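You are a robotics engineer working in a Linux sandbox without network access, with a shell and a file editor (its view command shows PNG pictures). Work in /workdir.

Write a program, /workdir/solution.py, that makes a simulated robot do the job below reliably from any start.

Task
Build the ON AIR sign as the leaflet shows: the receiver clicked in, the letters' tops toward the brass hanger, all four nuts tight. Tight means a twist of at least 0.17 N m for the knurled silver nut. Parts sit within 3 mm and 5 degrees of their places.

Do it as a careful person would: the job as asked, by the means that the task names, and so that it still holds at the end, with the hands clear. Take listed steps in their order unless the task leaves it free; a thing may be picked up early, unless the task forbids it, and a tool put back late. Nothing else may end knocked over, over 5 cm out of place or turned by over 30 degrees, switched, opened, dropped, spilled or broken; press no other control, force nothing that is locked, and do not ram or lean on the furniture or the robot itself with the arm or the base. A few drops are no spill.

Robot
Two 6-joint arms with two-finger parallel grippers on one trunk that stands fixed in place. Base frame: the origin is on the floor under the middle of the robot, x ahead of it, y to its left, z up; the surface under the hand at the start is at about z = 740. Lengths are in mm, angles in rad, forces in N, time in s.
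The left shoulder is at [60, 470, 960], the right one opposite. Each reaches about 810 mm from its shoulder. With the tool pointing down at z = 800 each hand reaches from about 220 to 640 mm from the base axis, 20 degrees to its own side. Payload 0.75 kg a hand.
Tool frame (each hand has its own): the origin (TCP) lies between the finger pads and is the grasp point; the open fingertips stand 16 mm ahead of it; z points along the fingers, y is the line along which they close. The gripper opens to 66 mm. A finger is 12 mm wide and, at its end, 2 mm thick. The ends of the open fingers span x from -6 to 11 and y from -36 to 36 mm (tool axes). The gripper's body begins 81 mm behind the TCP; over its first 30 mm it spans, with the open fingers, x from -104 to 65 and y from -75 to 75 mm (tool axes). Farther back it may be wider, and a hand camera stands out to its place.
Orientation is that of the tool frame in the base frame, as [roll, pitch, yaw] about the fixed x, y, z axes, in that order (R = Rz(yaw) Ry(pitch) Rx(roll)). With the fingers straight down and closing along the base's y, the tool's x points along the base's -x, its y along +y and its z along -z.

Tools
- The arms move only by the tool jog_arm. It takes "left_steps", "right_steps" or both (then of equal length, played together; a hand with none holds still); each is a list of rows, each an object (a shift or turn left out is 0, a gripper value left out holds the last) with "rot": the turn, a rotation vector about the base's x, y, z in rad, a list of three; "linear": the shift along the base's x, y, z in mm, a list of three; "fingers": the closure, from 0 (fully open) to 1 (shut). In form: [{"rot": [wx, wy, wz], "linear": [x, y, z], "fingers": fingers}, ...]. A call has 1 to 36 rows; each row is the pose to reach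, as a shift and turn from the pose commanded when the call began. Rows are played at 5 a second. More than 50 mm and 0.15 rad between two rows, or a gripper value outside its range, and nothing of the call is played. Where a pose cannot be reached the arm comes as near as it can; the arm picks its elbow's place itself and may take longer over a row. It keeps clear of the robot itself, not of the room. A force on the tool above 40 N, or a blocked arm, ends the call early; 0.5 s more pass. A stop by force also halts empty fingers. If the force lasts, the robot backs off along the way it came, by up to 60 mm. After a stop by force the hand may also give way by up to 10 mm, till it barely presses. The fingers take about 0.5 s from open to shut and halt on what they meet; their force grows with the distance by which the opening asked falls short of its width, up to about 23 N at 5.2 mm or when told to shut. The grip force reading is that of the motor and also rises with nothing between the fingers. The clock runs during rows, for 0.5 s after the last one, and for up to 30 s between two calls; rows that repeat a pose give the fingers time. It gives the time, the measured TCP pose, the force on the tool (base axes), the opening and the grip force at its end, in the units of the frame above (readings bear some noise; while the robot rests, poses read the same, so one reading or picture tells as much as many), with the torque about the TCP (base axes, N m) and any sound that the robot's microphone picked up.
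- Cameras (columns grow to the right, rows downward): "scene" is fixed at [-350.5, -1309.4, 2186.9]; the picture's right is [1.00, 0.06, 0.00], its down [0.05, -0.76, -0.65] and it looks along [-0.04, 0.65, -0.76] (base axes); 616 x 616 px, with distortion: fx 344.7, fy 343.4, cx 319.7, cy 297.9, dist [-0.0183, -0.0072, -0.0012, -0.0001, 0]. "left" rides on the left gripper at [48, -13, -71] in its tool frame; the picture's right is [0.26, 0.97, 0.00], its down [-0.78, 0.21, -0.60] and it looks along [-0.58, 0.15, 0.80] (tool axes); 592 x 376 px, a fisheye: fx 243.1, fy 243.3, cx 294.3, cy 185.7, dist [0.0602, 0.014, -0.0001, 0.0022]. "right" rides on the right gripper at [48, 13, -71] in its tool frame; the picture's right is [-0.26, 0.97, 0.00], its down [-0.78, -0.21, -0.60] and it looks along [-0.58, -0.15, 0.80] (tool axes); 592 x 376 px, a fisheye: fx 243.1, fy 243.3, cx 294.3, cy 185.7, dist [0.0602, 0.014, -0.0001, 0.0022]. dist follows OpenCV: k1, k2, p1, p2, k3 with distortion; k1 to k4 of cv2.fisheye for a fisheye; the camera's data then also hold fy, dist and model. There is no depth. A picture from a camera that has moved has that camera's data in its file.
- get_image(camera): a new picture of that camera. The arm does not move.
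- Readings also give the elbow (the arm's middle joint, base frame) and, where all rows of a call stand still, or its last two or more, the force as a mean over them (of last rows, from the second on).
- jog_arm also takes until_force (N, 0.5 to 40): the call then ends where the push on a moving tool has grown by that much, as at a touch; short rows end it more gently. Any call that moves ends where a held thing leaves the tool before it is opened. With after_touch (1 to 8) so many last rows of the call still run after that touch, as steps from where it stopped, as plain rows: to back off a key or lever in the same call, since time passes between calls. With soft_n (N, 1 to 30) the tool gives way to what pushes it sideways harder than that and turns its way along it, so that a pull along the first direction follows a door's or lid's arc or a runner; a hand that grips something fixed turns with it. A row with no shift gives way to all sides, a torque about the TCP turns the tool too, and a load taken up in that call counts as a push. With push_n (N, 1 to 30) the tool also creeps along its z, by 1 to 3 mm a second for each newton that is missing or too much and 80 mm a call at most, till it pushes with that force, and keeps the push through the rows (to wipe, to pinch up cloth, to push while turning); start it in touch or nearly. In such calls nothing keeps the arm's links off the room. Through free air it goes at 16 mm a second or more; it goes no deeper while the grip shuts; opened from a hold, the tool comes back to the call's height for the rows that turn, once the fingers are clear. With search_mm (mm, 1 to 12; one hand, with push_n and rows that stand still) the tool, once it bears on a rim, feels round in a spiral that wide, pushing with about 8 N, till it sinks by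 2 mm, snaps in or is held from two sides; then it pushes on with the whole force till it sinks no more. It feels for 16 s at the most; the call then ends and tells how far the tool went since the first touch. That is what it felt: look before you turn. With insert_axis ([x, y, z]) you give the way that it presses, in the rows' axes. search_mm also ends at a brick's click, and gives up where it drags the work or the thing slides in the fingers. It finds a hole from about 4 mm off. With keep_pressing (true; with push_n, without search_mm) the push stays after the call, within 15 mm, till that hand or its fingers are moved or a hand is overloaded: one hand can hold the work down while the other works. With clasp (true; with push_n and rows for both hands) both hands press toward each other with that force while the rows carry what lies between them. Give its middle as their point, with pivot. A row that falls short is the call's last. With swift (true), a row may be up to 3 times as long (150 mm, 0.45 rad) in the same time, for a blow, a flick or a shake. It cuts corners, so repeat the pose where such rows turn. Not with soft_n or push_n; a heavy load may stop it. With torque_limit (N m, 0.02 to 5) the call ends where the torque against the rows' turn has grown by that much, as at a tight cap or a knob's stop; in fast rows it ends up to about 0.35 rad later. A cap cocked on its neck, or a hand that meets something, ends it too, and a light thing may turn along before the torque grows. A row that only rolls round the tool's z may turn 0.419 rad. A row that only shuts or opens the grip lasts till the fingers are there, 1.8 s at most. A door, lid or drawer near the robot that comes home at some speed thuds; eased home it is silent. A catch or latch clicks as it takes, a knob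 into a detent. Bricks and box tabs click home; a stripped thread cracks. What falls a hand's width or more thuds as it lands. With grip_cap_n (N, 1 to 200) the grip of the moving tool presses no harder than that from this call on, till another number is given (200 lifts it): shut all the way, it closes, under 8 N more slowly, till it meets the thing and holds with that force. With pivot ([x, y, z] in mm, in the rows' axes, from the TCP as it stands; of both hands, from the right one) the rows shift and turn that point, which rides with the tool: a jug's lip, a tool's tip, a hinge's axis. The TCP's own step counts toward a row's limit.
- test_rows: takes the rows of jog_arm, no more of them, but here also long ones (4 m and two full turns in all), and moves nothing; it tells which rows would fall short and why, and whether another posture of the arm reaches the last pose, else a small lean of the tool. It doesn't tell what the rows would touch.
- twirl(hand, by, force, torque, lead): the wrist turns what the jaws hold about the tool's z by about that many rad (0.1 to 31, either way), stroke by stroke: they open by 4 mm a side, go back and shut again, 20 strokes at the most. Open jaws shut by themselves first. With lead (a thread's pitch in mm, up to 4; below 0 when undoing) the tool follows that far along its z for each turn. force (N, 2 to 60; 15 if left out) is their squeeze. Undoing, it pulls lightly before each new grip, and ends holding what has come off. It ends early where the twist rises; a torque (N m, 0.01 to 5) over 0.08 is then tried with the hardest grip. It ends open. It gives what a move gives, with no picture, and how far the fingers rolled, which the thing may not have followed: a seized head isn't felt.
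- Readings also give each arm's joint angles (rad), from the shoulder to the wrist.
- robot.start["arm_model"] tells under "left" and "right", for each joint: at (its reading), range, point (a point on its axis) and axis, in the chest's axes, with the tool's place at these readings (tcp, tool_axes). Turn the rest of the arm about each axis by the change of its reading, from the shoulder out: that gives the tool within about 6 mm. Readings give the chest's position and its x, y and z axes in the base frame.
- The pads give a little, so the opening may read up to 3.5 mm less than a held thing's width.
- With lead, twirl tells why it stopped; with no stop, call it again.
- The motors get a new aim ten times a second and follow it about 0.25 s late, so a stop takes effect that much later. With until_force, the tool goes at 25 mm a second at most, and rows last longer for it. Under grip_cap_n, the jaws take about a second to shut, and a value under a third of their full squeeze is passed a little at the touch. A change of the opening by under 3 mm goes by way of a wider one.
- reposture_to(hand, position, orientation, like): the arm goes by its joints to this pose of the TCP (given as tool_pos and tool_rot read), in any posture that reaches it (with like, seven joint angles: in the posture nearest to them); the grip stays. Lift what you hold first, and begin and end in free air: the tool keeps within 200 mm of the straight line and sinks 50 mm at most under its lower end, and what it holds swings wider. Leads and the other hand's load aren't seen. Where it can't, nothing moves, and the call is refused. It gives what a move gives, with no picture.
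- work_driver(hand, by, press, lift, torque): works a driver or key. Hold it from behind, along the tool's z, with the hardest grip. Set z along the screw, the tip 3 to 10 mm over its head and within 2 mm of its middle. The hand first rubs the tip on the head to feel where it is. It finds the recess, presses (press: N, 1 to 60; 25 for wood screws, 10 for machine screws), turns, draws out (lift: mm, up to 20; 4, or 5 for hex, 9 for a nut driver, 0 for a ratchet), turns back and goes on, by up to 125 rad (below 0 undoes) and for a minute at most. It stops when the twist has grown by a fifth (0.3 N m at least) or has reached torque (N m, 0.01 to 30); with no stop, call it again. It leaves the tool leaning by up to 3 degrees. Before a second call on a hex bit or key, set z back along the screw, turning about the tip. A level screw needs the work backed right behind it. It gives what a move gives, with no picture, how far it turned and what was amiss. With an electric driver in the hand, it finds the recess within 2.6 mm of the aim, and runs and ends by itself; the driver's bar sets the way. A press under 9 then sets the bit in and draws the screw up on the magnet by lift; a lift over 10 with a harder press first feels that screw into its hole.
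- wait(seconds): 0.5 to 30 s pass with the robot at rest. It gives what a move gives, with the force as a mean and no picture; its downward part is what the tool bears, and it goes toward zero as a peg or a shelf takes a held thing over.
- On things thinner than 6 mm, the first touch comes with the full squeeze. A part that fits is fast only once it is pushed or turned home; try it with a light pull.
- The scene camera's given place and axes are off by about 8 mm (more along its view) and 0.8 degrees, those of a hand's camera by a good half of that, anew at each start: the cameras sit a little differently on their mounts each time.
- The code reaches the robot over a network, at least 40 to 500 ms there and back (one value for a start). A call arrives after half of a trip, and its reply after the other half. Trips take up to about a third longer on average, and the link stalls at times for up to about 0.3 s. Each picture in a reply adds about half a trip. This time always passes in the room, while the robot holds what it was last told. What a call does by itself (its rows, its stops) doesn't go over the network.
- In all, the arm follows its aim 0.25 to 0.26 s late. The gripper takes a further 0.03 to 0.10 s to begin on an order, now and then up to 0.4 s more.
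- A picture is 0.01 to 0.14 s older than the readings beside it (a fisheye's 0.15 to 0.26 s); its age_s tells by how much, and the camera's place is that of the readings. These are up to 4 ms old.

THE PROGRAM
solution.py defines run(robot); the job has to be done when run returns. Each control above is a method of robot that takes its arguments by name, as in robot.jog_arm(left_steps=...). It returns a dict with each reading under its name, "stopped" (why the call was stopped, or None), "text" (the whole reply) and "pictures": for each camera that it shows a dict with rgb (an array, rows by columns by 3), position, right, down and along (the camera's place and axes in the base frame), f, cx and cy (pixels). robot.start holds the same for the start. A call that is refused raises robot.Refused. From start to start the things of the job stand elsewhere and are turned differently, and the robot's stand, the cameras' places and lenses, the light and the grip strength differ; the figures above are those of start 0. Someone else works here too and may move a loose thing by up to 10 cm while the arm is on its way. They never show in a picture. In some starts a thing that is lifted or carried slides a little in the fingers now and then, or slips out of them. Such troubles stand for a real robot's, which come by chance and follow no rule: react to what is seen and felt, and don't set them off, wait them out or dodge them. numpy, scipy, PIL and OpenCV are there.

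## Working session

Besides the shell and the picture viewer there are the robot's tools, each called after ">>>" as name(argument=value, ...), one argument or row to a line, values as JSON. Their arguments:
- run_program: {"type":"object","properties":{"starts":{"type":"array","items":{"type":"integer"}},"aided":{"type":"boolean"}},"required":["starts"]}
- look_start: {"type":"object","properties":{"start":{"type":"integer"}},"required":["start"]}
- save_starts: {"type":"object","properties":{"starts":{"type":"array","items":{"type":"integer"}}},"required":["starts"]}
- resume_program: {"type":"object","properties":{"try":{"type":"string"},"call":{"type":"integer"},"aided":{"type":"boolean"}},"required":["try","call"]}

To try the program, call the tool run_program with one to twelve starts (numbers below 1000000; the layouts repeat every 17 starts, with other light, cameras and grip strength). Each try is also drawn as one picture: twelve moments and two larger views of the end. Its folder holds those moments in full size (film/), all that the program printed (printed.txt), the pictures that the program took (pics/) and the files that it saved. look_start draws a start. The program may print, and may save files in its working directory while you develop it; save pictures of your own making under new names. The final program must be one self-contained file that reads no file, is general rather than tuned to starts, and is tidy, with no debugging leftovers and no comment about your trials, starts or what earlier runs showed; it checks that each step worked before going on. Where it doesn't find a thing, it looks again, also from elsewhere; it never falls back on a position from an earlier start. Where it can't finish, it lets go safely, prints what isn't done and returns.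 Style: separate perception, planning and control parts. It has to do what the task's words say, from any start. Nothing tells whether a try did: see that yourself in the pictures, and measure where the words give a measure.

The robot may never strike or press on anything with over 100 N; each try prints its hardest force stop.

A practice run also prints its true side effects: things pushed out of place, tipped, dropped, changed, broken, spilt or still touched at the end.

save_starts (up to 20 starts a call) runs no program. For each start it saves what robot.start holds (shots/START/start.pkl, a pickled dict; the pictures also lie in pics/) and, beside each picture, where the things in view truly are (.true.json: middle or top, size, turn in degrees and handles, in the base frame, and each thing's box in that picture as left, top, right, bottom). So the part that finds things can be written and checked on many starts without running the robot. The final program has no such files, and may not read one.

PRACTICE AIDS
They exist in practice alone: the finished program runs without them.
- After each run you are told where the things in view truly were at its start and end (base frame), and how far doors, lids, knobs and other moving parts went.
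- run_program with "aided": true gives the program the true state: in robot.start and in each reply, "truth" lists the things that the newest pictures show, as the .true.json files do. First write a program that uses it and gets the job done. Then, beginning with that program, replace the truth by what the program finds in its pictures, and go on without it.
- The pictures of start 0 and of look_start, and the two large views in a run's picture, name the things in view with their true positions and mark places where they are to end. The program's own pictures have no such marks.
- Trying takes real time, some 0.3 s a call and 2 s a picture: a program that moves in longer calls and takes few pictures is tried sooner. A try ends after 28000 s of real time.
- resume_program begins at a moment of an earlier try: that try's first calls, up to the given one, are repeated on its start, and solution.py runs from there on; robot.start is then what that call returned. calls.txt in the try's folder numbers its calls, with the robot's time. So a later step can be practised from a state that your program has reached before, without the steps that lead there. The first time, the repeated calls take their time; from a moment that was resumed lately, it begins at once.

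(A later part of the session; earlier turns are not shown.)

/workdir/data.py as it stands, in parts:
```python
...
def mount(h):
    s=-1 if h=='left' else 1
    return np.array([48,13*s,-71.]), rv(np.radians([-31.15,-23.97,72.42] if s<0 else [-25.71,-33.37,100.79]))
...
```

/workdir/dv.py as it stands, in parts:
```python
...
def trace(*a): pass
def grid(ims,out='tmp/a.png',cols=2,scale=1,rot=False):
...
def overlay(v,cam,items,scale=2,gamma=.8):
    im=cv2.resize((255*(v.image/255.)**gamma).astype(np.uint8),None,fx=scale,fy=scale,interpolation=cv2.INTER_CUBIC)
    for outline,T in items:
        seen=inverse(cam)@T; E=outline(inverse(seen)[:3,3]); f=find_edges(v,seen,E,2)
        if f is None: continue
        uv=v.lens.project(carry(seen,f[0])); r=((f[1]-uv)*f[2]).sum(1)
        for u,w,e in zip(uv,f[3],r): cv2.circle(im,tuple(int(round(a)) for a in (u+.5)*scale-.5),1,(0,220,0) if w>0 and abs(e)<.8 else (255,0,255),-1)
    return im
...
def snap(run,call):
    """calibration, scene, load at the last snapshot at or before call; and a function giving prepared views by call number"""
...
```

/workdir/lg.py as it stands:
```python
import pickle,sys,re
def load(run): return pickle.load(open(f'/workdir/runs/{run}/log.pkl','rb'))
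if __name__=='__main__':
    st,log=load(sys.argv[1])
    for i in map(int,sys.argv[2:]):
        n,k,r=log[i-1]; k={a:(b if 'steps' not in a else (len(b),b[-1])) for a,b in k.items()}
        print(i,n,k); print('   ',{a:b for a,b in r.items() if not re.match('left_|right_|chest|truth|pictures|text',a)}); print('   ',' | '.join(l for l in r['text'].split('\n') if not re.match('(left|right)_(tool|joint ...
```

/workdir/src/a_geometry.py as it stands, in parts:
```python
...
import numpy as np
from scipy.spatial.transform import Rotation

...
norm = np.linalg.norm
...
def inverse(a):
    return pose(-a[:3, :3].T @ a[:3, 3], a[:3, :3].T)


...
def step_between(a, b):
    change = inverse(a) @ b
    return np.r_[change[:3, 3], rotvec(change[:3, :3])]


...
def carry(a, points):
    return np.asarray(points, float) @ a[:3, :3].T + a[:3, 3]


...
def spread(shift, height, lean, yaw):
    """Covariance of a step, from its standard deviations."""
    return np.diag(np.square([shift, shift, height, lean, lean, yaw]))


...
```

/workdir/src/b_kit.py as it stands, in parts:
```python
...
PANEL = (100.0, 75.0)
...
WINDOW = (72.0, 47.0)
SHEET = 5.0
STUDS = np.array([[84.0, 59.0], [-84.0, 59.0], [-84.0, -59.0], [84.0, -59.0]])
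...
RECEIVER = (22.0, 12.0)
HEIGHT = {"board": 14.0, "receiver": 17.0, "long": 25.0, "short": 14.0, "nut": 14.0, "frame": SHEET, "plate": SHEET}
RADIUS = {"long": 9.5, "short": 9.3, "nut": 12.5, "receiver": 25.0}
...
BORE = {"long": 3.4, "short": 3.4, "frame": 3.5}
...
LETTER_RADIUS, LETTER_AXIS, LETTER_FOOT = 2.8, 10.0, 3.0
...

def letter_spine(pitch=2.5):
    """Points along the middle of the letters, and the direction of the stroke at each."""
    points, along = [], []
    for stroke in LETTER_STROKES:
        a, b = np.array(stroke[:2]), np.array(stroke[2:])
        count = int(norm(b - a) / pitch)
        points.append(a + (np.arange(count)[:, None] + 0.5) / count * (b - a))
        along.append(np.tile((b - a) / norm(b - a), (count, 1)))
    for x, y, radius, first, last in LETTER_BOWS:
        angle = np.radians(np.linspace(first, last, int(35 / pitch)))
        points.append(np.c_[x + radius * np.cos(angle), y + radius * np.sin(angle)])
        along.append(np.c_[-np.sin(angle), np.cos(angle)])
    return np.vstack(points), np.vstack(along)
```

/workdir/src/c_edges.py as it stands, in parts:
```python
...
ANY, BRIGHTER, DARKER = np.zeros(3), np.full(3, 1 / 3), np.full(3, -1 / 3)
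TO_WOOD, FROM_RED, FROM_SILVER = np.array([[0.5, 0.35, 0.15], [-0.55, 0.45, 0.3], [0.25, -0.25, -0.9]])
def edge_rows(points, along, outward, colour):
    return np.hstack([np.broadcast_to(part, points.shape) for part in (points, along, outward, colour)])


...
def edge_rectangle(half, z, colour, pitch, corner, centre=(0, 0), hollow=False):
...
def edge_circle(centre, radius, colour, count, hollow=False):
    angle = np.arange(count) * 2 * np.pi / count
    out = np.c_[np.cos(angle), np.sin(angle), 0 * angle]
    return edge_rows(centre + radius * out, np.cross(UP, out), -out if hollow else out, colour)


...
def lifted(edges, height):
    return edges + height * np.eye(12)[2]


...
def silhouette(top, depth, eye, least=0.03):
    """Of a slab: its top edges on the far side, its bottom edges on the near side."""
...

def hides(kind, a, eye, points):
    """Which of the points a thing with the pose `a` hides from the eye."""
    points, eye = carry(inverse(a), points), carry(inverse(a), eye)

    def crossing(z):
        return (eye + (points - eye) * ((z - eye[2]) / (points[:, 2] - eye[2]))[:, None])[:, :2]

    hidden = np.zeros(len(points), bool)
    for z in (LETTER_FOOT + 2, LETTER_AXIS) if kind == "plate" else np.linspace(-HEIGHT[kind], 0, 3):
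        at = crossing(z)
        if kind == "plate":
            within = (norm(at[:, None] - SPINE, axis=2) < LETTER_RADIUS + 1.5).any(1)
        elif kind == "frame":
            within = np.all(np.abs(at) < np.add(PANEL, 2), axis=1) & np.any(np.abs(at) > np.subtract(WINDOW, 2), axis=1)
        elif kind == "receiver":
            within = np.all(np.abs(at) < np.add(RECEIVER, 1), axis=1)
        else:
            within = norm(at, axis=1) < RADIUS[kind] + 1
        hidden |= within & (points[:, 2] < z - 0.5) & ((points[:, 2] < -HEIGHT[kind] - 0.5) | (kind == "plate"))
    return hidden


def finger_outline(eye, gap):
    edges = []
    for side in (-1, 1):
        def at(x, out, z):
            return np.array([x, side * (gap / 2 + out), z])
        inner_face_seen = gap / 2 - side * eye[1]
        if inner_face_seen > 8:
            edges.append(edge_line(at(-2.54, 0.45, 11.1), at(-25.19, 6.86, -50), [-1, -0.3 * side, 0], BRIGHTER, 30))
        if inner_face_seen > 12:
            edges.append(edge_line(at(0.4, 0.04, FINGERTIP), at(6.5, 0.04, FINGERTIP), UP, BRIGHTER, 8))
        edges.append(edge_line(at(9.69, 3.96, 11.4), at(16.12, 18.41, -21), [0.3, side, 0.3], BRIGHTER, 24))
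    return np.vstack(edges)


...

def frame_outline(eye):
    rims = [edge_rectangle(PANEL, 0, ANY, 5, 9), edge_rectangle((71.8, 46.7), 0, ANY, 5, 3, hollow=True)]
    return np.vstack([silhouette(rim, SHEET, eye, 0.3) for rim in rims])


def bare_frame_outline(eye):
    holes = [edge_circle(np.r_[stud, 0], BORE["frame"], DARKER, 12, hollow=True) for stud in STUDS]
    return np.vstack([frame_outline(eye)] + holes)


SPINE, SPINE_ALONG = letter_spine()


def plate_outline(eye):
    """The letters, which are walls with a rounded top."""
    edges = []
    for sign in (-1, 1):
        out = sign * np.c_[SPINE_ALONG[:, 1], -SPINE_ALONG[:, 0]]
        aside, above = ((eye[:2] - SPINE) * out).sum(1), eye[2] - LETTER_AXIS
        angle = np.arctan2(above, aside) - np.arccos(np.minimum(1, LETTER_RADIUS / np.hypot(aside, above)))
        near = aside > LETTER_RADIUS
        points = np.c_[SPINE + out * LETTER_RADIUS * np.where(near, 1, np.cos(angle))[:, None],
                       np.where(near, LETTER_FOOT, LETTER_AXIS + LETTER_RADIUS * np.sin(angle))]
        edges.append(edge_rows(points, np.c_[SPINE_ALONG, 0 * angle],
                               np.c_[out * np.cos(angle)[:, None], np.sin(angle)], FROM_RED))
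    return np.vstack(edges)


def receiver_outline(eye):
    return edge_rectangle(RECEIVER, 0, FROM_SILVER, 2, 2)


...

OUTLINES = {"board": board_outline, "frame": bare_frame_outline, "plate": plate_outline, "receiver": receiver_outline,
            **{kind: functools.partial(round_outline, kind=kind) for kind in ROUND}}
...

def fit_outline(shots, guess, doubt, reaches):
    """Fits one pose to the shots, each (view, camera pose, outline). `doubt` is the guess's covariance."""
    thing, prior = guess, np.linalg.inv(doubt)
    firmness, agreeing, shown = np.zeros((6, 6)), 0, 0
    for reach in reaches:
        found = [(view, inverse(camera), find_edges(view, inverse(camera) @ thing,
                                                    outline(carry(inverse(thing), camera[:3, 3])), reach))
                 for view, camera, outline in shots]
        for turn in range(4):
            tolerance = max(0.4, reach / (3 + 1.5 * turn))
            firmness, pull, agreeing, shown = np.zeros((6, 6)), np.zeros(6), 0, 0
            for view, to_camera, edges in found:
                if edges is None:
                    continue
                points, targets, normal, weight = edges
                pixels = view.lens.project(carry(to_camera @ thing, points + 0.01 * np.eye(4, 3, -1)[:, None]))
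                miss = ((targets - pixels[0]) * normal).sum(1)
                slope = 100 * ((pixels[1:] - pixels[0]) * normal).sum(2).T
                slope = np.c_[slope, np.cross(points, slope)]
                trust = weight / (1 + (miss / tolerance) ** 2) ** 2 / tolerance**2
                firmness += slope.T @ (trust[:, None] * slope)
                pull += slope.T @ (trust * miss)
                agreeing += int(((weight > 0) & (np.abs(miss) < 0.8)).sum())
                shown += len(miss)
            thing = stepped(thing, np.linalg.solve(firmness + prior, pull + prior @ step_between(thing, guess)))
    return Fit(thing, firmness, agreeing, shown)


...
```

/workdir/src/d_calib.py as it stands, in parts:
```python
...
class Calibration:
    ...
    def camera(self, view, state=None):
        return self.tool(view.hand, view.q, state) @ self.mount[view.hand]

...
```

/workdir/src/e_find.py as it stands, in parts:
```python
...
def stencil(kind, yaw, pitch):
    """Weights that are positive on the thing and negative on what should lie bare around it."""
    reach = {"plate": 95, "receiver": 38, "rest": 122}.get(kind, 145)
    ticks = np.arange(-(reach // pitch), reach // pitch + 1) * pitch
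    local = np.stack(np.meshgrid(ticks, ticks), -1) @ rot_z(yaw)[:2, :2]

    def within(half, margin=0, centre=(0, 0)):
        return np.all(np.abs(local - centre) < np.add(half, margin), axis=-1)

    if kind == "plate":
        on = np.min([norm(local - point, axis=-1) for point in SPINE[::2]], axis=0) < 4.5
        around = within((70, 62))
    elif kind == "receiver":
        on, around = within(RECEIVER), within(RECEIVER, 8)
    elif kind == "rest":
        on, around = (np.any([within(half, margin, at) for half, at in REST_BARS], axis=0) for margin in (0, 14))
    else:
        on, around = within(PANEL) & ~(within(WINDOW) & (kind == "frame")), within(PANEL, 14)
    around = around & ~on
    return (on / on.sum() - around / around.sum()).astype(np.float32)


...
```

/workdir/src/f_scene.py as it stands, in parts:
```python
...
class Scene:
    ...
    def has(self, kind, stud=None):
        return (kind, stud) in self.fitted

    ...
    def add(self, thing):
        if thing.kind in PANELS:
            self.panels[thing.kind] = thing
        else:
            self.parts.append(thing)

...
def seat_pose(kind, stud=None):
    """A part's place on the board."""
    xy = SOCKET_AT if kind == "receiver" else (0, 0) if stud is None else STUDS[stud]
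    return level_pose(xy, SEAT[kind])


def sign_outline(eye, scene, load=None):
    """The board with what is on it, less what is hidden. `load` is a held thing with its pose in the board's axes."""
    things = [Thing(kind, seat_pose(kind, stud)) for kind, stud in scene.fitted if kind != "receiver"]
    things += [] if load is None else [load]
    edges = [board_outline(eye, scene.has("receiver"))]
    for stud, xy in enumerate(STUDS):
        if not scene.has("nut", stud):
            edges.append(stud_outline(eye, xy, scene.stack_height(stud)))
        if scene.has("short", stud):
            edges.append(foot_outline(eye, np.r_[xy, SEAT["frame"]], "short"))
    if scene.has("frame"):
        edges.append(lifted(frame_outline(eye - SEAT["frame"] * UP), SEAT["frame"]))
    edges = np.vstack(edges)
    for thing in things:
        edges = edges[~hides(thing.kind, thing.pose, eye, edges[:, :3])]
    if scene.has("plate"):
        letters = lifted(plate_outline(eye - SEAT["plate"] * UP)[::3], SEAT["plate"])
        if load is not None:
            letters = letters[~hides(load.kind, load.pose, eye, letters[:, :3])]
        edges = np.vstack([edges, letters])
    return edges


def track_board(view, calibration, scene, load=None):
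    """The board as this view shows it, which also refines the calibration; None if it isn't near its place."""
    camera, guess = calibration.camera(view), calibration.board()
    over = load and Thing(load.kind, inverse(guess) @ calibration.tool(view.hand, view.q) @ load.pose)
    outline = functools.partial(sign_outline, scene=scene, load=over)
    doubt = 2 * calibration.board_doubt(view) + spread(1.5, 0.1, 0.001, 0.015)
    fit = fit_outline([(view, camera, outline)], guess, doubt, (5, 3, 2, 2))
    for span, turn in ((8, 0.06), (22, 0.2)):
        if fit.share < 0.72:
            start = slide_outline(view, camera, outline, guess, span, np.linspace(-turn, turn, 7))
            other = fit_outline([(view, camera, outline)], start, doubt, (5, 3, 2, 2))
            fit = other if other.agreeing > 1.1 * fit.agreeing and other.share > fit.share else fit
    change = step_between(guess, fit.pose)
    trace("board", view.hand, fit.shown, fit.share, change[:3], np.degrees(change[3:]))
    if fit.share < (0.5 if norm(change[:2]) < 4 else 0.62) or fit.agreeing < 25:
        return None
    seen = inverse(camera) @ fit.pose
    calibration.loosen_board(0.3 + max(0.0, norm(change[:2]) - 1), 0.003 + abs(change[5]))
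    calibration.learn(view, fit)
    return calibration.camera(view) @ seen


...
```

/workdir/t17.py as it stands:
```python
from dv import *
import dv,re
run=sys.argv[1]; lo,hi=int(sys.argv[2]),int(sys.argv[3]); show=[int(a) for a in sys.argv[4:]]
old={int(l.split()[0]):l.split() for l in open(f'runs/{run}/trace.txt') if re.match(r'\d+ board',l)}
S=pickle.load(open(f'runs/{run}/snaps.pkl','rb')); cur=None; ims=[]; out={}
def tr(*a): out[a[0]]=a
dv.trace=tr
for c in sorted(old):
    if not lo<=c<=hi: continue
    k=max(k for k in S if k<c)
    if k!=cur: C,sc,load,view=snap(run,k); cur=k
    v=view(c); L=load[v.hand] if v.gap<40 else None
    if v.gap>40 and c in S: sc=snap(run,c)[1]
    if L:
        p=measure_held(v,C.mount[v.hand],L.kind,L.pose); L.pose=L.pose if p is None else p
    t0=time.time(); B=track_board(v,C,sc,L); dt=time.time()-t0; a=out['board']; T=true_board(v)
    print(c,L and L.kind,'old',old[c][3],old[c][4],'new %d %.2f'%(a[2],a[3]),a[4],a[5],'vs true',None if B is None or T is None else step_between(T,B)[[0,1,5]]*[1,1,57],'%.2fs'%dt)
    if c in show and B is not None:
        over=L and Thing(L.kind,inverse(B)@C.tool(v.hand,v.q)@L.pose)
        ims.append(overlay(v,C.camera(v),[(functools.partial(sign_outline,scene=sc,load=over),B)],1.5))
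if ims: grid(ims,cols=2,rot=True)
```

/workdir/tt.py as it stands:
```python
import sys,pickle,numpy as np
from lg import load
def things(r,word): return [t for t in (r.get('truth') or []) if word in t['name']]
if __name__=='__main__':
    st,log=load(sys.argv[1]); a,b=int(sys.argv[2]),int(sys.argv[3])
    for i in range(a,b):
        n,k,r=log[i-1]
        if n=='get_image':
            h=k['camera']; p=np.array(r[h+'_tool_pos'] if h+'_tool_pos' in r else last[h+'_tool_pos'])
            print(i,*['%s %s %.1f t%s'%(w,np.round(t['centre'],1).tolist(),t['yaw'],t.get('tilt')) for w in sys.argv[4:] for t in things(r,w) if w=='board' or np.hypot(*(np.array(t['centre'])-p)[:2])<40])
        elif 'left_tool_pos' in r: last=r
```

View /workdir/tmp/a.png

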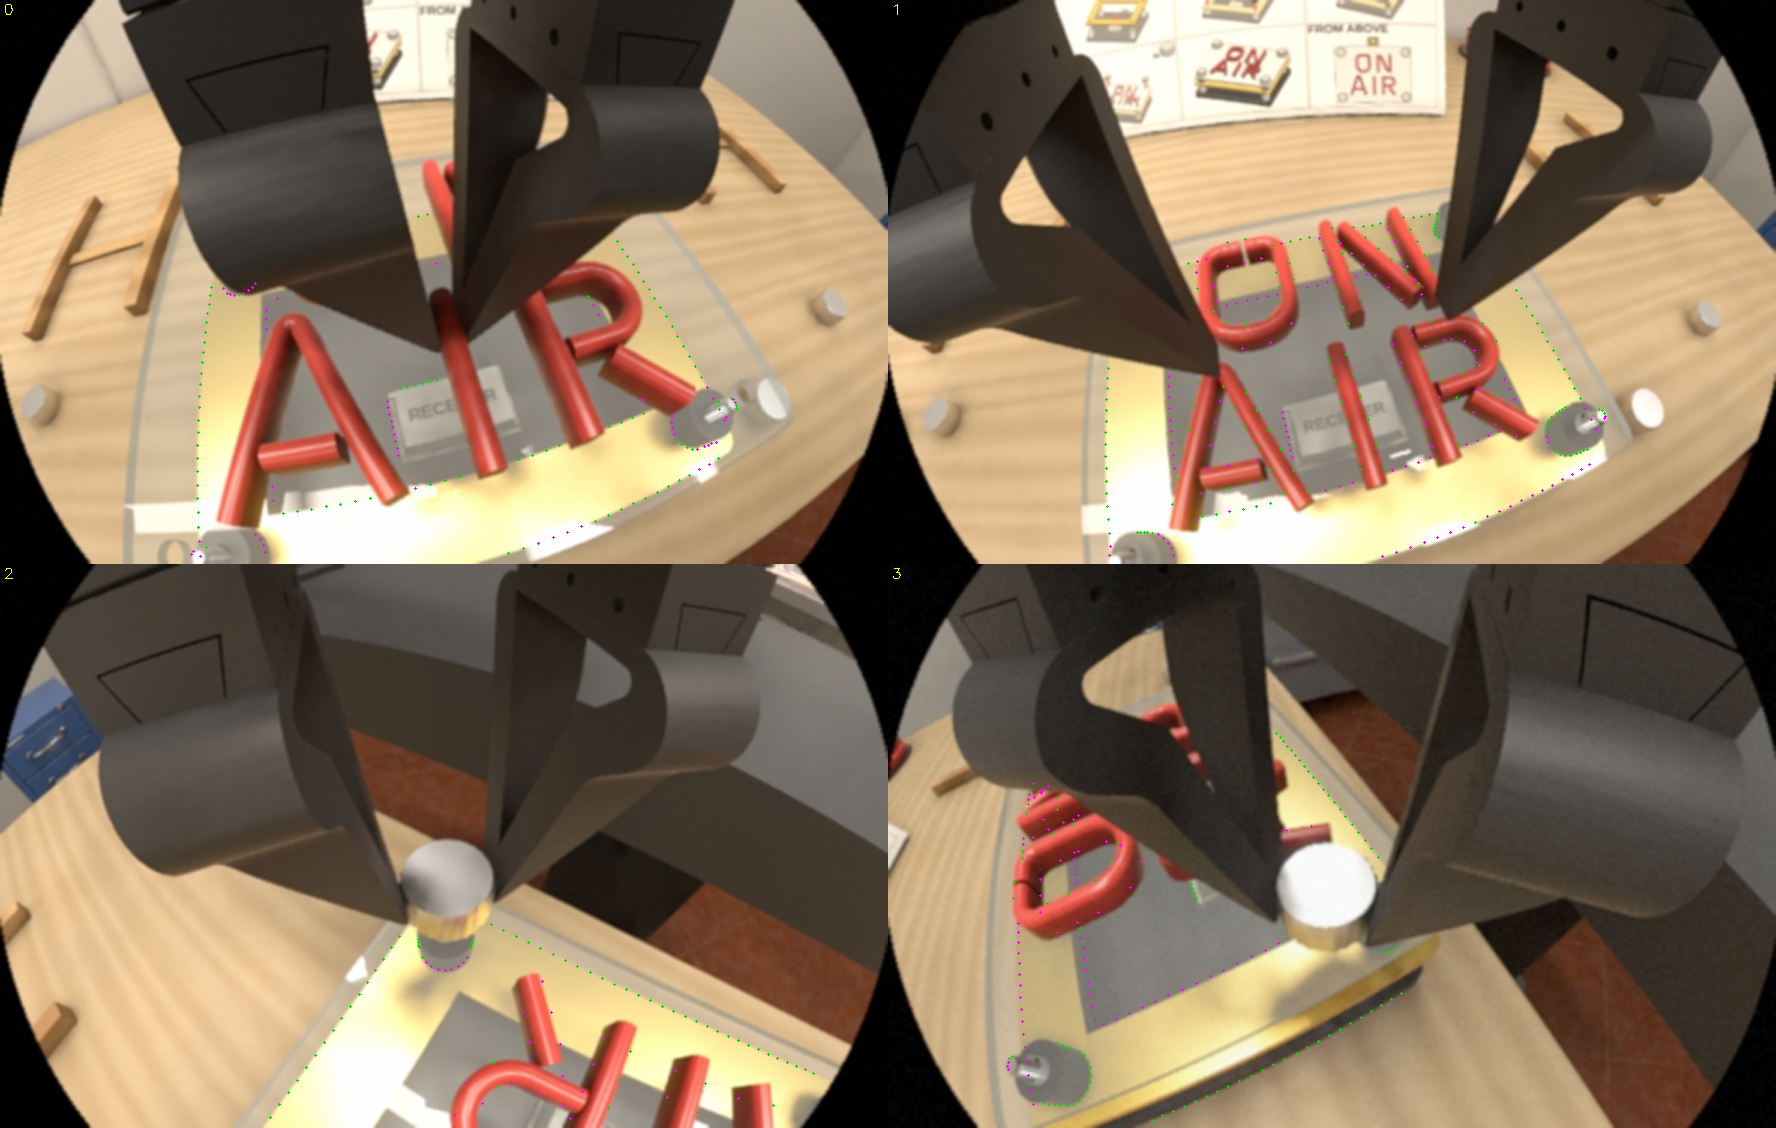

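```bash
cd /workdir && python - <<'E'
p='src/c_edges.py'; s=open(p).read()
s=s.replace('''def fit_outline(shots, guess, doubt, reaches):
    """Fits one pose to the shots, each (view, camera pose, outline). `doubt` is the guess's covariance."""''','''def fit_outline(shots, guess, doubt, reaches, play=0.8):
    """Fits one pose to the shots, each (view, camera pose, outline).

    `doubt` is the guess's covariance. Edges are sought within each of `reaches` in turn, and agree within `play` (pixels).
    """''')
s=s.replace("(np.abs(miss) < 0.8)","(np.abs(miss) < play)").replace("tolerance = max(0.4, reach","tolerance = max(play / 2, reach")
s=s.replace('''def frame_outline(eye):
    rims = [edge_rectangle(PANEL, 0, ANY, 5, 9), edge_rectangle((71.8, 46.7), 0, ANY, 5, 3, hollow=True)]
    return np.vstack([silhouette(rim, SHEET, eye, 0.3) for rim in rims])


def bare_frame_outline(eye):
    holes = [edge_circle(np.r_[stud, 0], BORE["frame"], DARKER, 12, hollow=True) for stud in STUDS]
    return np.vstack([frame_outline(eye)] + holes)
''','''FRAME_RIM, FRAME_WINDOW = edge_rectangle(PANEL, 0, ANY, 5, 9), edge_rectangle((71.8, 46.7), 0, ANY, 5, 3, hollow=True)


def fitted_frame_outline(eye):
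    """Over the dark board, it is the window's upper edge that stands out."""
    return np.vstack([silhouette(FRAME_RIM, SHEET, eye, 0.3), np.c_[FRAME_WINDOW[:, :9], np.tile(DARKER, (len(FRAME_WINDOW), 1))]])


def frame_outline(eye):
    holes = [edge_circle(np.r_[stud, 0], BORE["frame"], DARKER, 12, hollow=True) for stud in STUDS]
    return np.vstack([silhouette(rim, SHEET, eye, 0.3) for rim in (FRAME_RIM, FRAME_WINDOW)] + holes)
''').replace('"frame": bare_frame_outline','"frame": frame_outline')
open(p,'w').write(s)
p='src/f_scene.py'; s=open(p).read()
s=s.replace("lifted(frame_outline(","lifted(fitted_frame_outline(")
s=s.replace('''    fit = fit_outline([(view, camera, outline)], guess, doubt, (5, 3, 2, 2))
''','''    play = 1.3 if scene.has("frame") else 0.8
    fit = fit_outline([(view, camera, outline)], guess, doubt, (5, 3, 2, 2), play)
''').replace("other = fit_outline([(view, camera, outline)], start, doubt, (5, 3, 2, 2))","other = fit_outline([(view, camera, outline)], start, doubt, (5, 3, 2, 2), play)")
open(p,'w').write(s)
E
python t17.py 008_start13 380 675 540 551 564 645 | cut -c1-170 | awk 'NR%2==0'
```

```text
394 short old 154 0.83 new 182 0.97 [ 0.86  0.3  -0.15] [-0.27 -0.34  0.06] vs true [-1.44 -4.74 -0.39] 0.03s
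400 short old 133 0.83 new 163 0.98 [0.72 0.36 0.03] [-0.14 -0.43  0.03] vs true [-1.25 -4.31 -0.35] 0.04s
408 short old 140 0.80 new 163 0.99 [-0.28 -0.22 -0.41] [-0.26 -0.35  0.02] vs true [-2.1  -4.77 -0.35] 0.04s
415 short old 116 0.76 new 157 0.92 [-0.01 -1.54  0.34] [-0.12 -0.48  0.2 ] vs true [-1.08 -3.97 -0.22] 0.04s
421 None old 144 0.81 new 210 0.90 [ 0.07 -0.13 -0.03] [-0.33 -0.33  0.15] vs true [-1.5  -3.46 -0.12] 0.05s
434 short old 62 0.77 new 74 1.00 [-0.31  0.03 -0.42] [-0.16  0.27 -0.12] vs true [-1.99 -4.47 -0.27] 0.04s
439 short old 55 0.75 new 79 0.95 [-0.25  0.13 -0.5 ] [-0.21  0.28  0.06] vs true [-2.1  -4.39 -0.22] 0.04s
443 short old 72 0.78 new 99 0.92 [ 0.52  0.83 -0.56] [-0.01  0.16 -1.05] vs true [-1.34 -4.85 -0.07] 0.04s
449 short old 57 0.75 new 76 1.00 [ 0.43 -0.43 -0.09] [-0.17  0.2  -0.01] vs true [-1.18 -5.09 -0.16] 0.04s
457 short old 57 0.74 new 76 1.00 [-0.25  0.36 -0.78] [-0.21  0.27  0.2 ] vs true [-1.61 -4.45 -0.01] 0.04s
463 short old 62 0.58 new 76 0.87 [-2.32 -1.49 -0.01] [-0.19  0.23  1.92] vs true [-1.28 -5.05 -0.23] 0.19s
469 None old 76 0.91 new 127 0.87 [-0.06 -0.32 -0.21] [-0.07  0.2  -0.03] vs true [-1.67 -5.69 -0.02] 0.04s
499 short old 75 0.84 new 107 0.98 [ 0.69 -0.23 -0.25] [-0.17 -0.26  0.  ] vs true [-0.94 -5.41  0.03] 0.05s
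507 short old 72 0.78 new 102 1.00 [-0.64  0.03  0.13] [-0.18 -0.13 -0.08] vs true [-2.18 -5.28  0.05] 0.04s
511 short old 76 0.86 new 90 0.91 [-0.08 -0.19 -0.3 ] [-0.14 -0.18  0.1 ] vs true [-1.81 -5.57  0.22] 0.04s
526 plate old 149 0.59 new 148 0.86 [-0.32 -0.61  0.4 ] [-0.31  0.32  0.14] vs true [-1.66 -6.14  0.26] 0.08s
532 plate old 157 0.67 new 145 0.78 [ 0.15 -0.17  0.31] [-0.25  0.05 -0.01] vs true [-1.4  -5.98  0.37] 0.07s
540 plate old 156 0.57 new 151 0.74 [-0.13  0.3  -0.08] [-0.03 -0.01 -0.02] vs true [-1.73 -5.59  0.33] 0.07s
547 plate old 151 0.60 new 142 0.79 [-0.58 -0.42  0.58] [-0.18 -0.09  0.2 ] vs true [-2.21 -6.12  0.56] 0.07s
562 nut old 58 0.91 new 128 0.78 [-0.05  0.31 -1.46] [-0.16 -0.23  0.09] vs true [-1.2  -5.36  0.34] 0.08s
568 nut old 55 0.82 new 113 0.73 [ 0.04 -0.33 -1.05] [-0.23 -0.07  0.02] vs true [-1.6  -5.95  0.33] 0.09s
576 nut old 55 0.84 new 108 0.75 [-0.37 -0.22 -0.46] [-0.17 -0.03  0.06] vs true [-2.14 -5.8   0.37] 0.08s
582 nut old 51 0.80 new 115 0.77 [ 2.02 -4.11  0.03] [-0.03 -0.09 -1.22] vs true [-1.42 -5.76 -0.13] 0.30s
592 nut old 54 0.78 new 123 0.79 [-1.08  0.42  0.75] [-0.18  0.28 -0.32] vs true [-2.22 -4.37 -0.35] 0.07s
602 nut old 51 0.76 new 111 0.85 [-0.79  0.18  0.88] [-0.2   0.74 -0.08] vs true [-2.21 -4.66  0.52] 0.08s
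612 nut old 52 0.75 new 111 0.72 [ 0.73 -0.75 -0.11] [ 0.06 -0.11  0.  ] vs true [-1.36 -5.09  0.66] 0.08s
622 nut old 111 0.33 new 178 0.74 [ 7.4  -0.88 -0.64] [-0.03  0.3   4.9 ] vs true [-1.07 -5.45  0.65] 0.34s
639 nut old 152 0.59 new 207 0.56 [ 1.27  0.85 -0.95] [-0.14 -0.02  0.08] vs true [ 0.37 -4.16 -0.1 ] 0.56s
645 nut old 128 0.62 new 162 0.59 [-0.79  0.26  0.31] [-0.14 -0.26  0.04] vs true [-0.46 -4.1   0.01] 0.51s
653 nut old 126 0.65 new 158 0.61 [-0.61  1.19  0.34] [-0.11 -0.37 -0.02] vs true [-0.78 -3.08 -0.03] 0.64s
660 nut old 130 0.57 new 175 0.62 [ 0.32 -0.49  0.18] [-0.24 -0.06 -0.01] vs true [-0.24 -4.33  0.02] 0.59s
666 nut old 125 0.64 new 165 0.58 [ 0.28 -0.46  0.07] [-0.24 -0.2  -0.1 ] vs true [-0.22 -4.29 -0.03] 0.56s
672 nut old 122 0.61 new 150 0.57 [-0.71  0.25  0.31] [-0.25 -0.16 -0.07] vs true [-0.95 -3.81 -0.03] 0.52s
```

View /workdir/tmp/a.png

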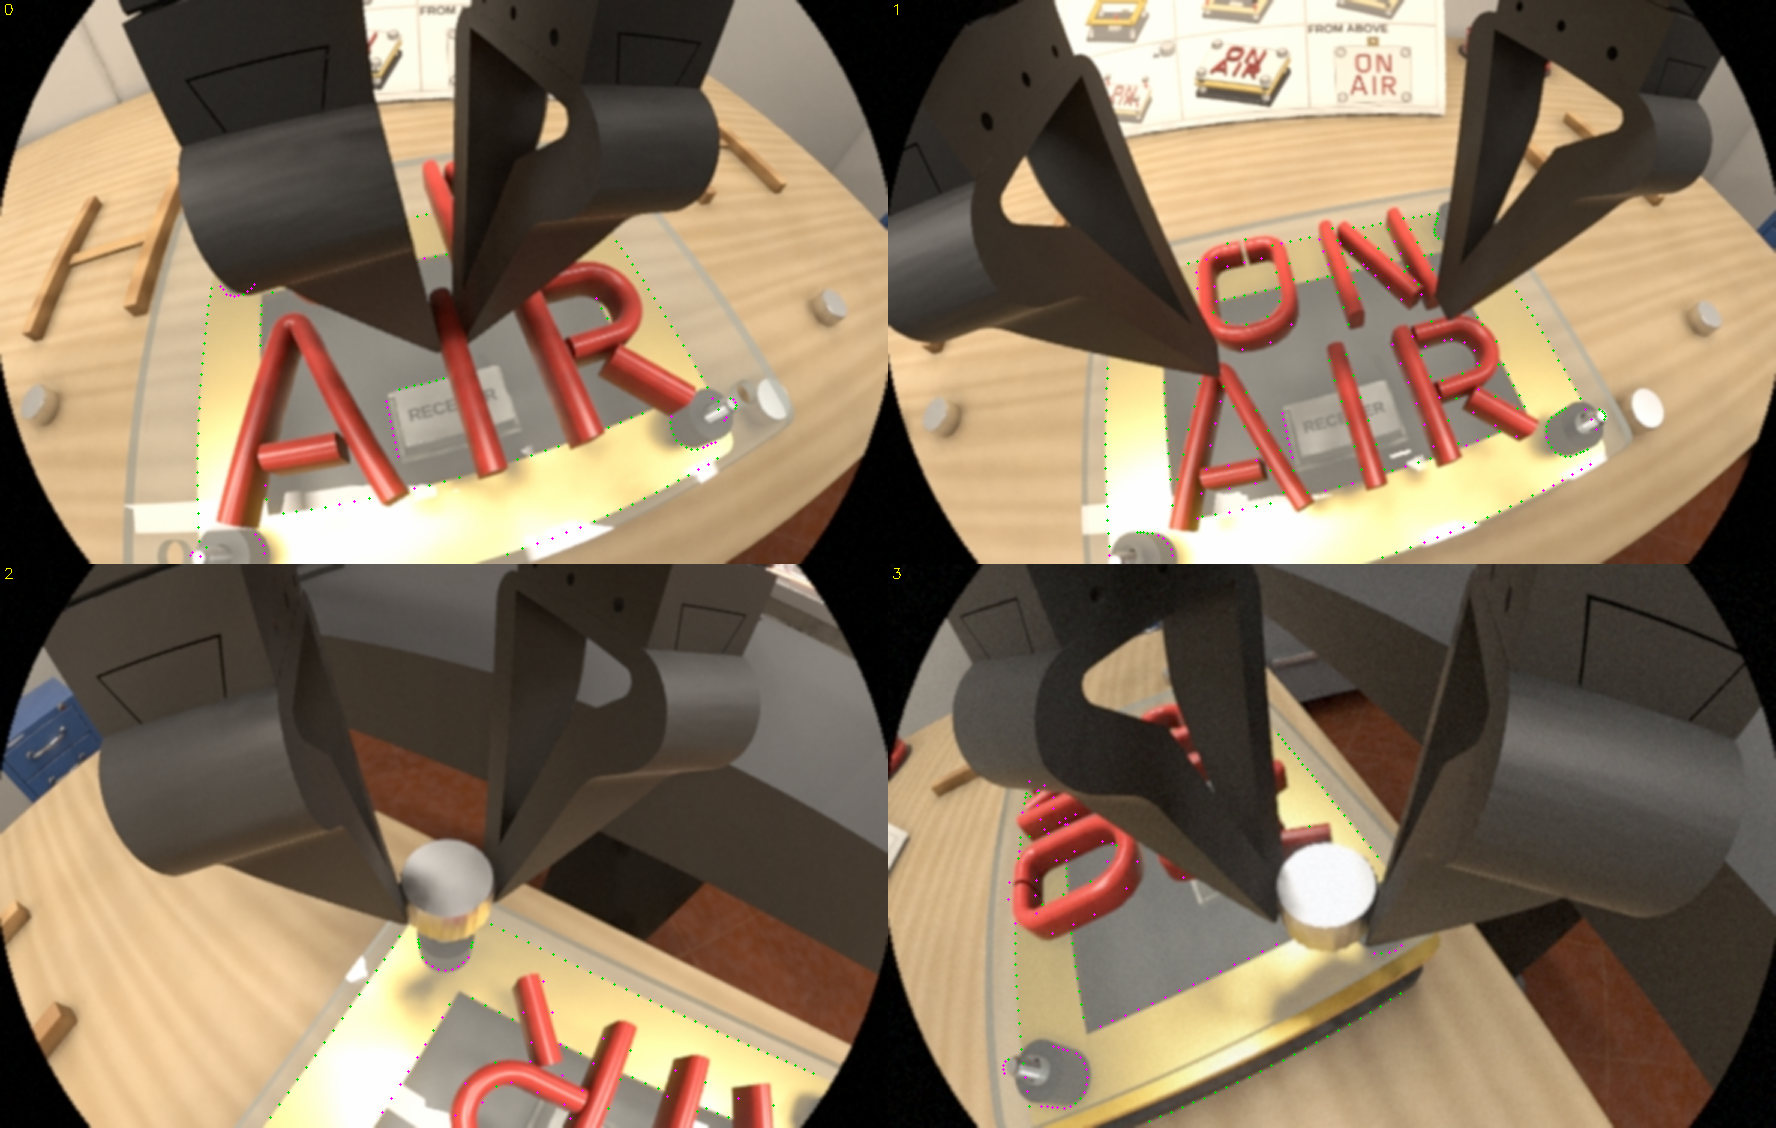

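```bash
cd /workdir && python tt.py 008_start13 639 646 board | head -3; python - <<'E'
from dv import *
import dv
C,sc,load,view=snap('008_start13',637); ims=[]
for c in (639,645):
    v=view(c); print([ (t['name'],t['centre'],t['yaw'],t.get('tilt')) for t in v.truth if 'plate' in t['name'] or 'frame' in t['name'] or 'short' in t['name']])
    B=track_board(v,C,sc,load['left']); cam=C.camera(v)
    f=fit_outline([(v,cam,plate_outline)],B@seat_pose('plate'),spread(3,3,.02,.03),(8,5,3,2,2)); print(f.shown,f.share,step_between(B@seat_pose('plate'),f.pose)*[1,1,1,57,57,57])
    ims.append(overlay(v,cam,[(plate_outline,f.pose)],4)[:1000,1300:2200])
grid(ims,cols=2,rot=True)
E
```

```text
[('gold frame', [326.0, -14.0, 781.0], -86.0, 0), ('lettered clear plate', [325.0, -16.0, 806.0], -86.0, 0), ('short black spacer', [261.0, 64.0, 791.0], 51.0, 0), ('short black spacer', [272.0, -103.0, 791.0], 169.0, 0), ('short black spacer', [378.0, 72.0, 791.0], -22.0, 0), ('short black spacer', [390.0, -94.0, 791.0], -173.0, 0)]
193 0.40932642487046633 [-1.48 -1.48  1.45 -0.32 -0.09 -0.79]
[('gold frame', [326.0, -14.0, 781.0], -86.0, 0), ('lettered clear plate', [325.0, -16.0, 806.0], -86.0, 0), ('short black spacer', [261.0, 64.0, 791.0], 51.0, 0), ('short black spacer', [272.0, -103.0, 791.0], 169.0, 0), ('short black spacer', [378.0, 72.0, 791.0], -22.0, 0)]
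109 0.3853211009174312 [ 0.49 -0.74 -1.68  0.73  0.82  0.76]Traceback (most recent call last):
  File "/workdir/tt.py", line 9, in <module>
    h=k['camera']; p=np.array(r[h+'_tool_pos'] if h+'_tool_pos' in r else last[h+'_tool_pos'])
                                                                          ^^^^
NameError: name 'last' is not defined. Did you mean: 'list'?
```

View /workdir/tmp/a.png

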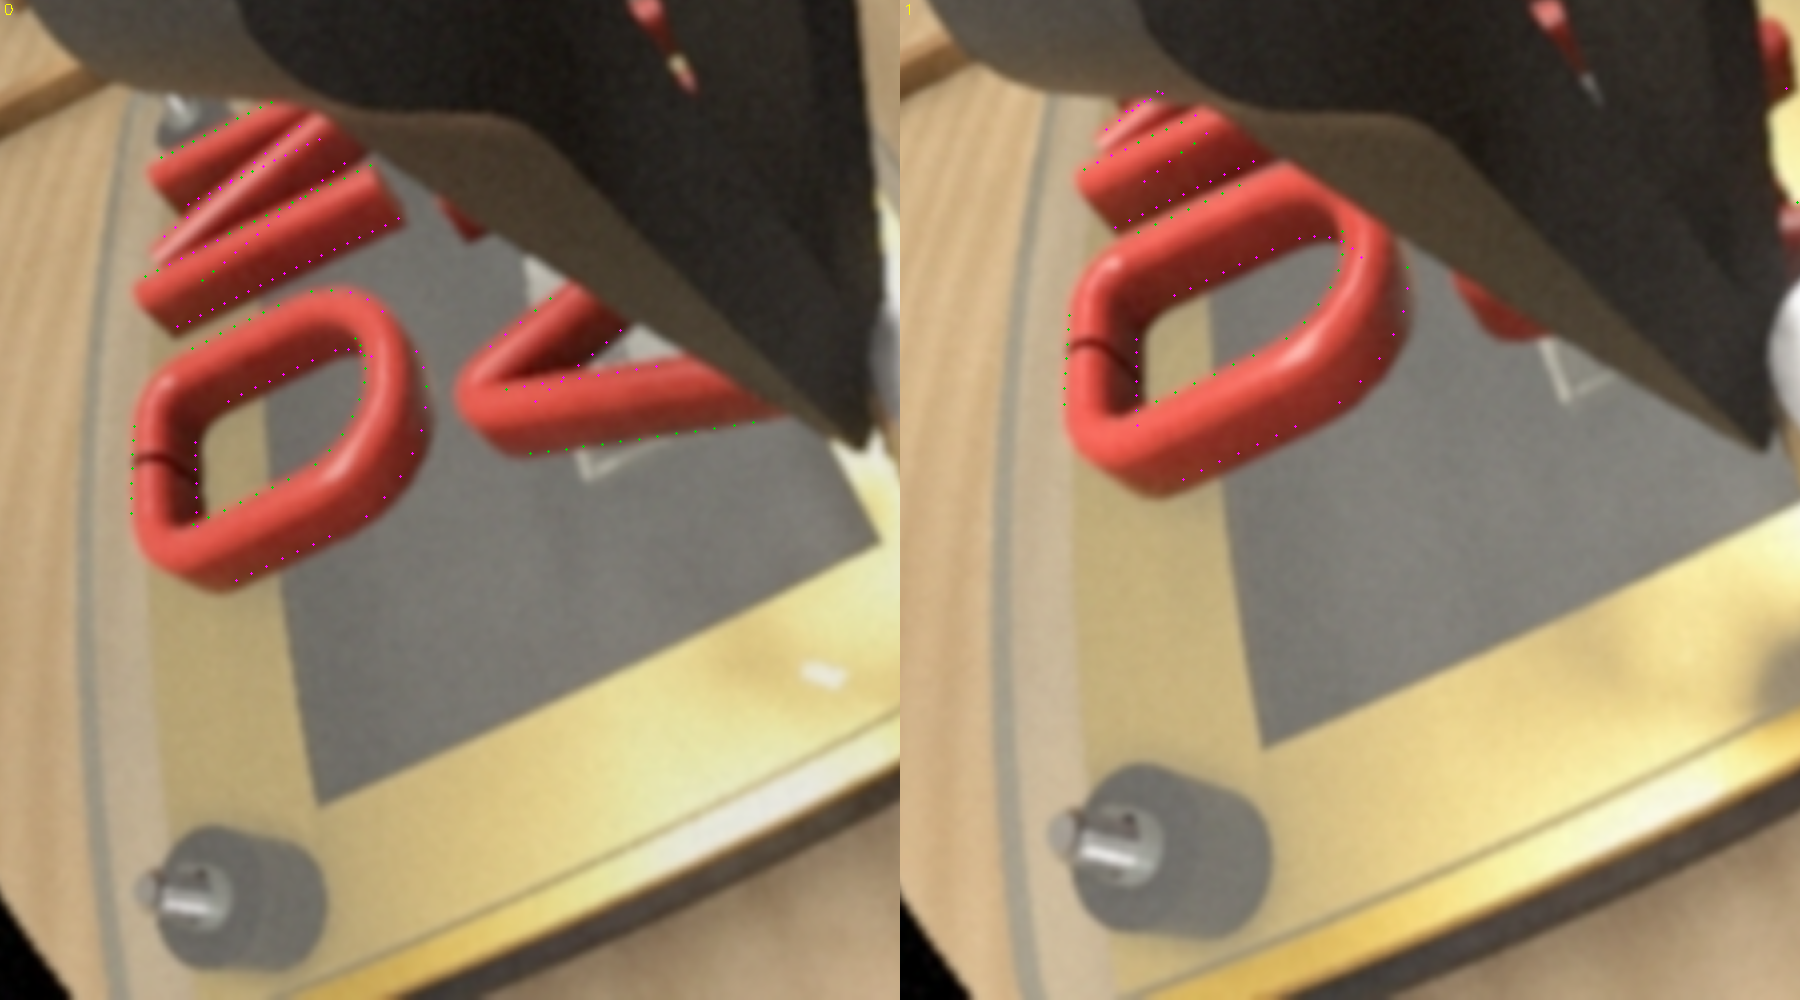

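```bash
cd /workdir && python - <<'E'
p='src/c_edges.py'; s=open(p).read()
a=s.index('SPINE, SPINE_ALONG = letter_spine()'); b=s.index('def receiver_outline')
s=s[:a]+'''def plate_outline(eye):
    """The letters, which are walls with a rounded top and foot, where they don't overlap in the picture."""
    edges = []
    for sign in (-1, 1):
        out = sign * np.c_[SPINE_ALONG[:, 1], -SPINE_ALONG[:, 0]]
        aside = ((eye[:2] - SPINE) * out).sum(1)
        axis = np.where(aside > LETTER_RADIUS, LETTER_FOOT, LETTER_AXIS)
        angle = np.arctan2(eye[2] - axis, aside) - np.arccos(np.minimum(1, LETTER_RADIUS / np.hypot(aside, eye[2] - axis)))
        outward = np.c_[out * np.cos(angle)[:, None], np.sin(angle)]
        edges.append(edge_rows(np.c_[SPINE, axis] + LETTER_RADIUS * outward, np.c_[SPINE_ALONG, 0 * angle], outward, FROM_RED))
    edges = np.vstack(edges)
    beside = edges[:, :3] + 1.2 * edges[:, 6:9]
    return edges[~np.any([on_letter(crossing(eye, beside, z), 0) for z in np.linspace(LETTER_FOOT, LETTER_AXIS, 3)], axis=0)]


'''+s[b:]
a=s.index('def hides('); b=s.index('def finger_outline')
s=s[:a]+'''SPINE, SPINE_ALONG = letter_spine(2.5)
SPINE_TREE = cKDTree(letter_spine(1.0)[0])


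def on_letter(xy, margin):
    return np.isfinite(SPINE_TREE.query(xy, distance_upper_bound=LETTER_RADIUS + margin)[0])


def crossing(eye, points, z):
    """Where the lines of sight to these points cross a level."""
    return (eye + (points - eye) * ((z - eye[2]) / (points[:, 2] - eye[2]))[:, None])[:, :2]


def hides(kind, a, eye, points):
    """Which of the points below it a thing with the pose `a` hides from the eye."""
    points, eye = carry(inverse(a), points), carry(inverse(a), eye)
    low, high = (LETTER_FOOT, LETTER_AXIS) if kind == "plate" else (-HEIGHT[kind], 0)
    at = np.array([crossing(eye, points, z) for z in np.linspace(low, high, 3)])
    if kind == "plate":
        within = on_letter(at, 1.5)
    elif kind == "frame":
        within = np.all(np.abs(at) < np.add(PANEL, 2), axis=2) & np.any(np.abs(at) > np.subtract(WINDOW, 2), axis=2)
    elif kind == "receiver":
        within = np.all(np.abs(at) < np.add(RECEIVER, 1), axis=2)
    else:
        within = norm(at, axis=2) < RADIUS[kind] + 1
    return within.any(0) & (points[:, 2] < low - 0.5)


'''+s[b:]
open(p,'w').write(s)
p='src/a_geometry.py'; s=open(p).read()
s=s.replace("from scipy.spatial.transform","from scipy.spatial import cKDTree\nfrom scipy.spatial.transform"); open(p,'w').write(s)
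p='src/b_kit.py'; s=open(p).read()
s=s.replace("def letter_spine(pitch=2.5)","def letter_spine(pitch)"); open(p,'w').write(s)
p='src/e_find.py'; s=open(p).read()
s=s.replace("on = np.min([norm(local - point, axis=-1) for point in SPINE[::2]], axis=0) < 4.5\n        around = within((70, 62))","on, around = on_letter(local, 1.5), within((70, 62))"); open(p,'w').write(s)
E
cat > t18.py <<'E'
from dv import *
import dv
cases=[]
for run,calls in (('008_start13',(526,540,551,564,592,622,626,639,645)),('008_start2',(450,466,474,489,560,642,724))):
    for c in calls:
        try: C,sc,load,view=snap(run,c-1); v=view(c)
        except KeyError: continue
        L=load[v.hand]
        if L and L.kind=='plate' and v.gap<10: cases.append((c,v,C.mount[v.hand],L.pose))
        else:
            sc.fitted.add(('plate',None)); B=track_board(v,C,sc,L if v.gap<40 else None)
            if B is not None: cases.append((c,v,C.camera(v),B@seat_pose('plate')))
for foot,axis,r in ((3,10,2.8),(2.8,10,2.8),(2,10,2.8),(1,10,2.8),(4,10,2.8),(3,10,3.0),(2,10,3.0),(3,9,3.0),(3,10,2.6)):
    dv.LETTER_FOOT,dv.LETTER_AXIS,dv.LETTER_RADIUS=foot,axis,r
    F=[fit_outline([(v,cam,plate_outline)],g,spread(3,3,.02,.03),(8,5,3,2,2)) for c,v,cam,g in cases]
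    print(foot,axis,r,np.array([f.share for f in F]),'%.3f'%np.mean([f.share for f in F]))
    if (foot,axis,r)==(3,10,2.8):
        for (c,v,cam,g),f in zip(cases,F): print('    ',c,f.shown,step_between(g,f.pose)*[1,1,1,57,57,57])
E
python t18.py
```

```text
3 10 2.8 [0.66 0.66 0.73 0.67 0.86 0.79 0.84 0.84 0.61 0.8  0.8  1.   0.65 1.  ] 0.779
     526 195 [-0.12 -0.02 -0.22 -0.23  0.04  0.11]
     540 195 [-0.14  0.03 -0.25 -0.25  0.03  0.17]
     551 361 [ 0.16  0.34 -0.53 -0.16 -0.57 -0.26]
     564 83 [ 0.59  0.78  0.92 -0.07 -0.87  0.3 ]
     592 58 [ 0.95  0.45  0.05  0.07 -0.75  0.25]
     622 198 [ 0.4  -1.32  1.35 -1.34  1.89  0.4 ]
     626 230 [ 0.07 -0.33  0.03 -0.74  0.02  0.09]
     639 131 [-3.44 -4.36  3.15 -1.23  0.9  -1.17]
     645 85 [-2.75 -1.03  1.86 -0.68  0.55  0.07]
     474 362 [-0.04  0.05 -0.47 -0.42  0.33 -0.05]
     489 91 [-0.29 -0.57  0.11 -0.44 -1.09  1.04]
     560 29 [-0.12  0.    1.09 -0.13 -0.12 -0.1 ]
     642 68 [-0.07  0.3  -0.11  0.06 -0.04  0.17]
     724 17 [ 0.26  0.07  3.21 -0.22  0.3  -0.35]
2.8 10 2.8 [0.69 0.69 0.76 0.67 0.88 0.87 0.91 0.82 0.64 0.84 0.84 1.   0.68 1.  ] 0.806
2 10 2.8 [0.88 0.87 0.9  0.98 0.98 0.92 0.93 0.92 0.75 0.87 0.96 1.   0.7  1.  ] 0.904
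1 10 2.8 [0.97 0.95 0.9  0.9  0.98 0.98 0.94 0.74 0.68 0.74 0.81 1.   0.87 0.94] 0.886
4 10 2.8 [0.61 0.62 0.66 0.67 0.76 0.69 0.72 0.44 0.41 0.68 0.69 1.   0.65 0.82] 0.674
3 10 3.0 [0.85 0.86 0.87 0.85 0.96 0.88 0.93 0.9  0.71 0.81 0.85 1.   0.72 1.  ] 0.871
2 10 3.0 [0.93 0.95 0.86 0.91 0.82 0.91 0.87 0.94 0.68 0.71 0.89 1.   0.9  1.  ] 0.884
3 9 3.0 [0.66 0.67 0.7  0.62 0.93 0.76 0.91 0.52 0.45 0.71 0.74 1.   0.65 0.95] 0.733
3 10 2.6 [0.53 0.49 0.61 0.63 0.74 0.56 0.58 0.51 0.45 0.68 0.67 1.   0.62 0.53] 0.614
```

```bash
cd /workdir && cat > t18.py <<'E'
from dv import *
import dv,re
cases=[]
for run in ('008_start13','008_start2'):
    calls=[int(l.split()[0]) for l in open(f'runs/{run}/trace.txt') if re.match(r'\d+ board',l)]
    first=[int(l.split()[0]) for l in open(f'runs/{run}/trace.txt') if 'FIT plate' in l][0]
    for c in [c for c in calls if c>first][::3]:
        C,sc,load,view=snap(run,c-1); v=view(c)
        L=load[v.hand]
        if L and L.kind=='plate' and v.gap<10: case=(c,v,C.mount[v.hand],L.pose)
        else:
            sc.fitted.add(('plate',None)); B=track_board(v,C,sc,L if v.gap<40 else None)
            if B is None: continue
            case=(c,v,C.camera(v),B@seat_pose('plate'))
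        if fit_outline([(v,case[2],plate_outline)],case[3],spread(3,3,.02,.03),(2,)).shown>80: cases.append(case)
print(len(cases))
for foot in (1,1.4,1.8,2.2):
  o=[]
  for r in (2.7,2.8,2.9,3.0,3.1):
    dv.LETTER_FOOT,dv.LETTER_RADIUS=foot,r
    F=[fit_outline([(v,cam,plate_outline)],g,spread(3,3,.02,.03),(8,5,3,2,2),.5) for c,v,cam,g in cases]
    o.append('%.3f z%.2f'%(np.mean([f.share for f in F]),np.median([step_between(c[3],f.pose)[2] for c,f in zip(cases,F)])))
  print(foot,o)
E
python t18.py
```

```text
21
1 ['0.737 z0.29', '0.729 z0.10', '0.665 z-0.09', '0.603 z-0.38', '0.529 z-0.64']
1.4 ['0.732 z0.37', '0.779 z0.13', '0.736 z-0.20', '0.652 z-0.39', '0.574 z-0.68']
1.8 ['0.688 z0.42', '0.758 z0.12', '0.784 z-0.30', '0.730 z-0.45', '0.633 z-0.62']
2.2 ['0.613 z0.35', '0.705 z0.10', '0.760 z-0.16', '0.776 z-0.52', '0.711 z-0.56']
```

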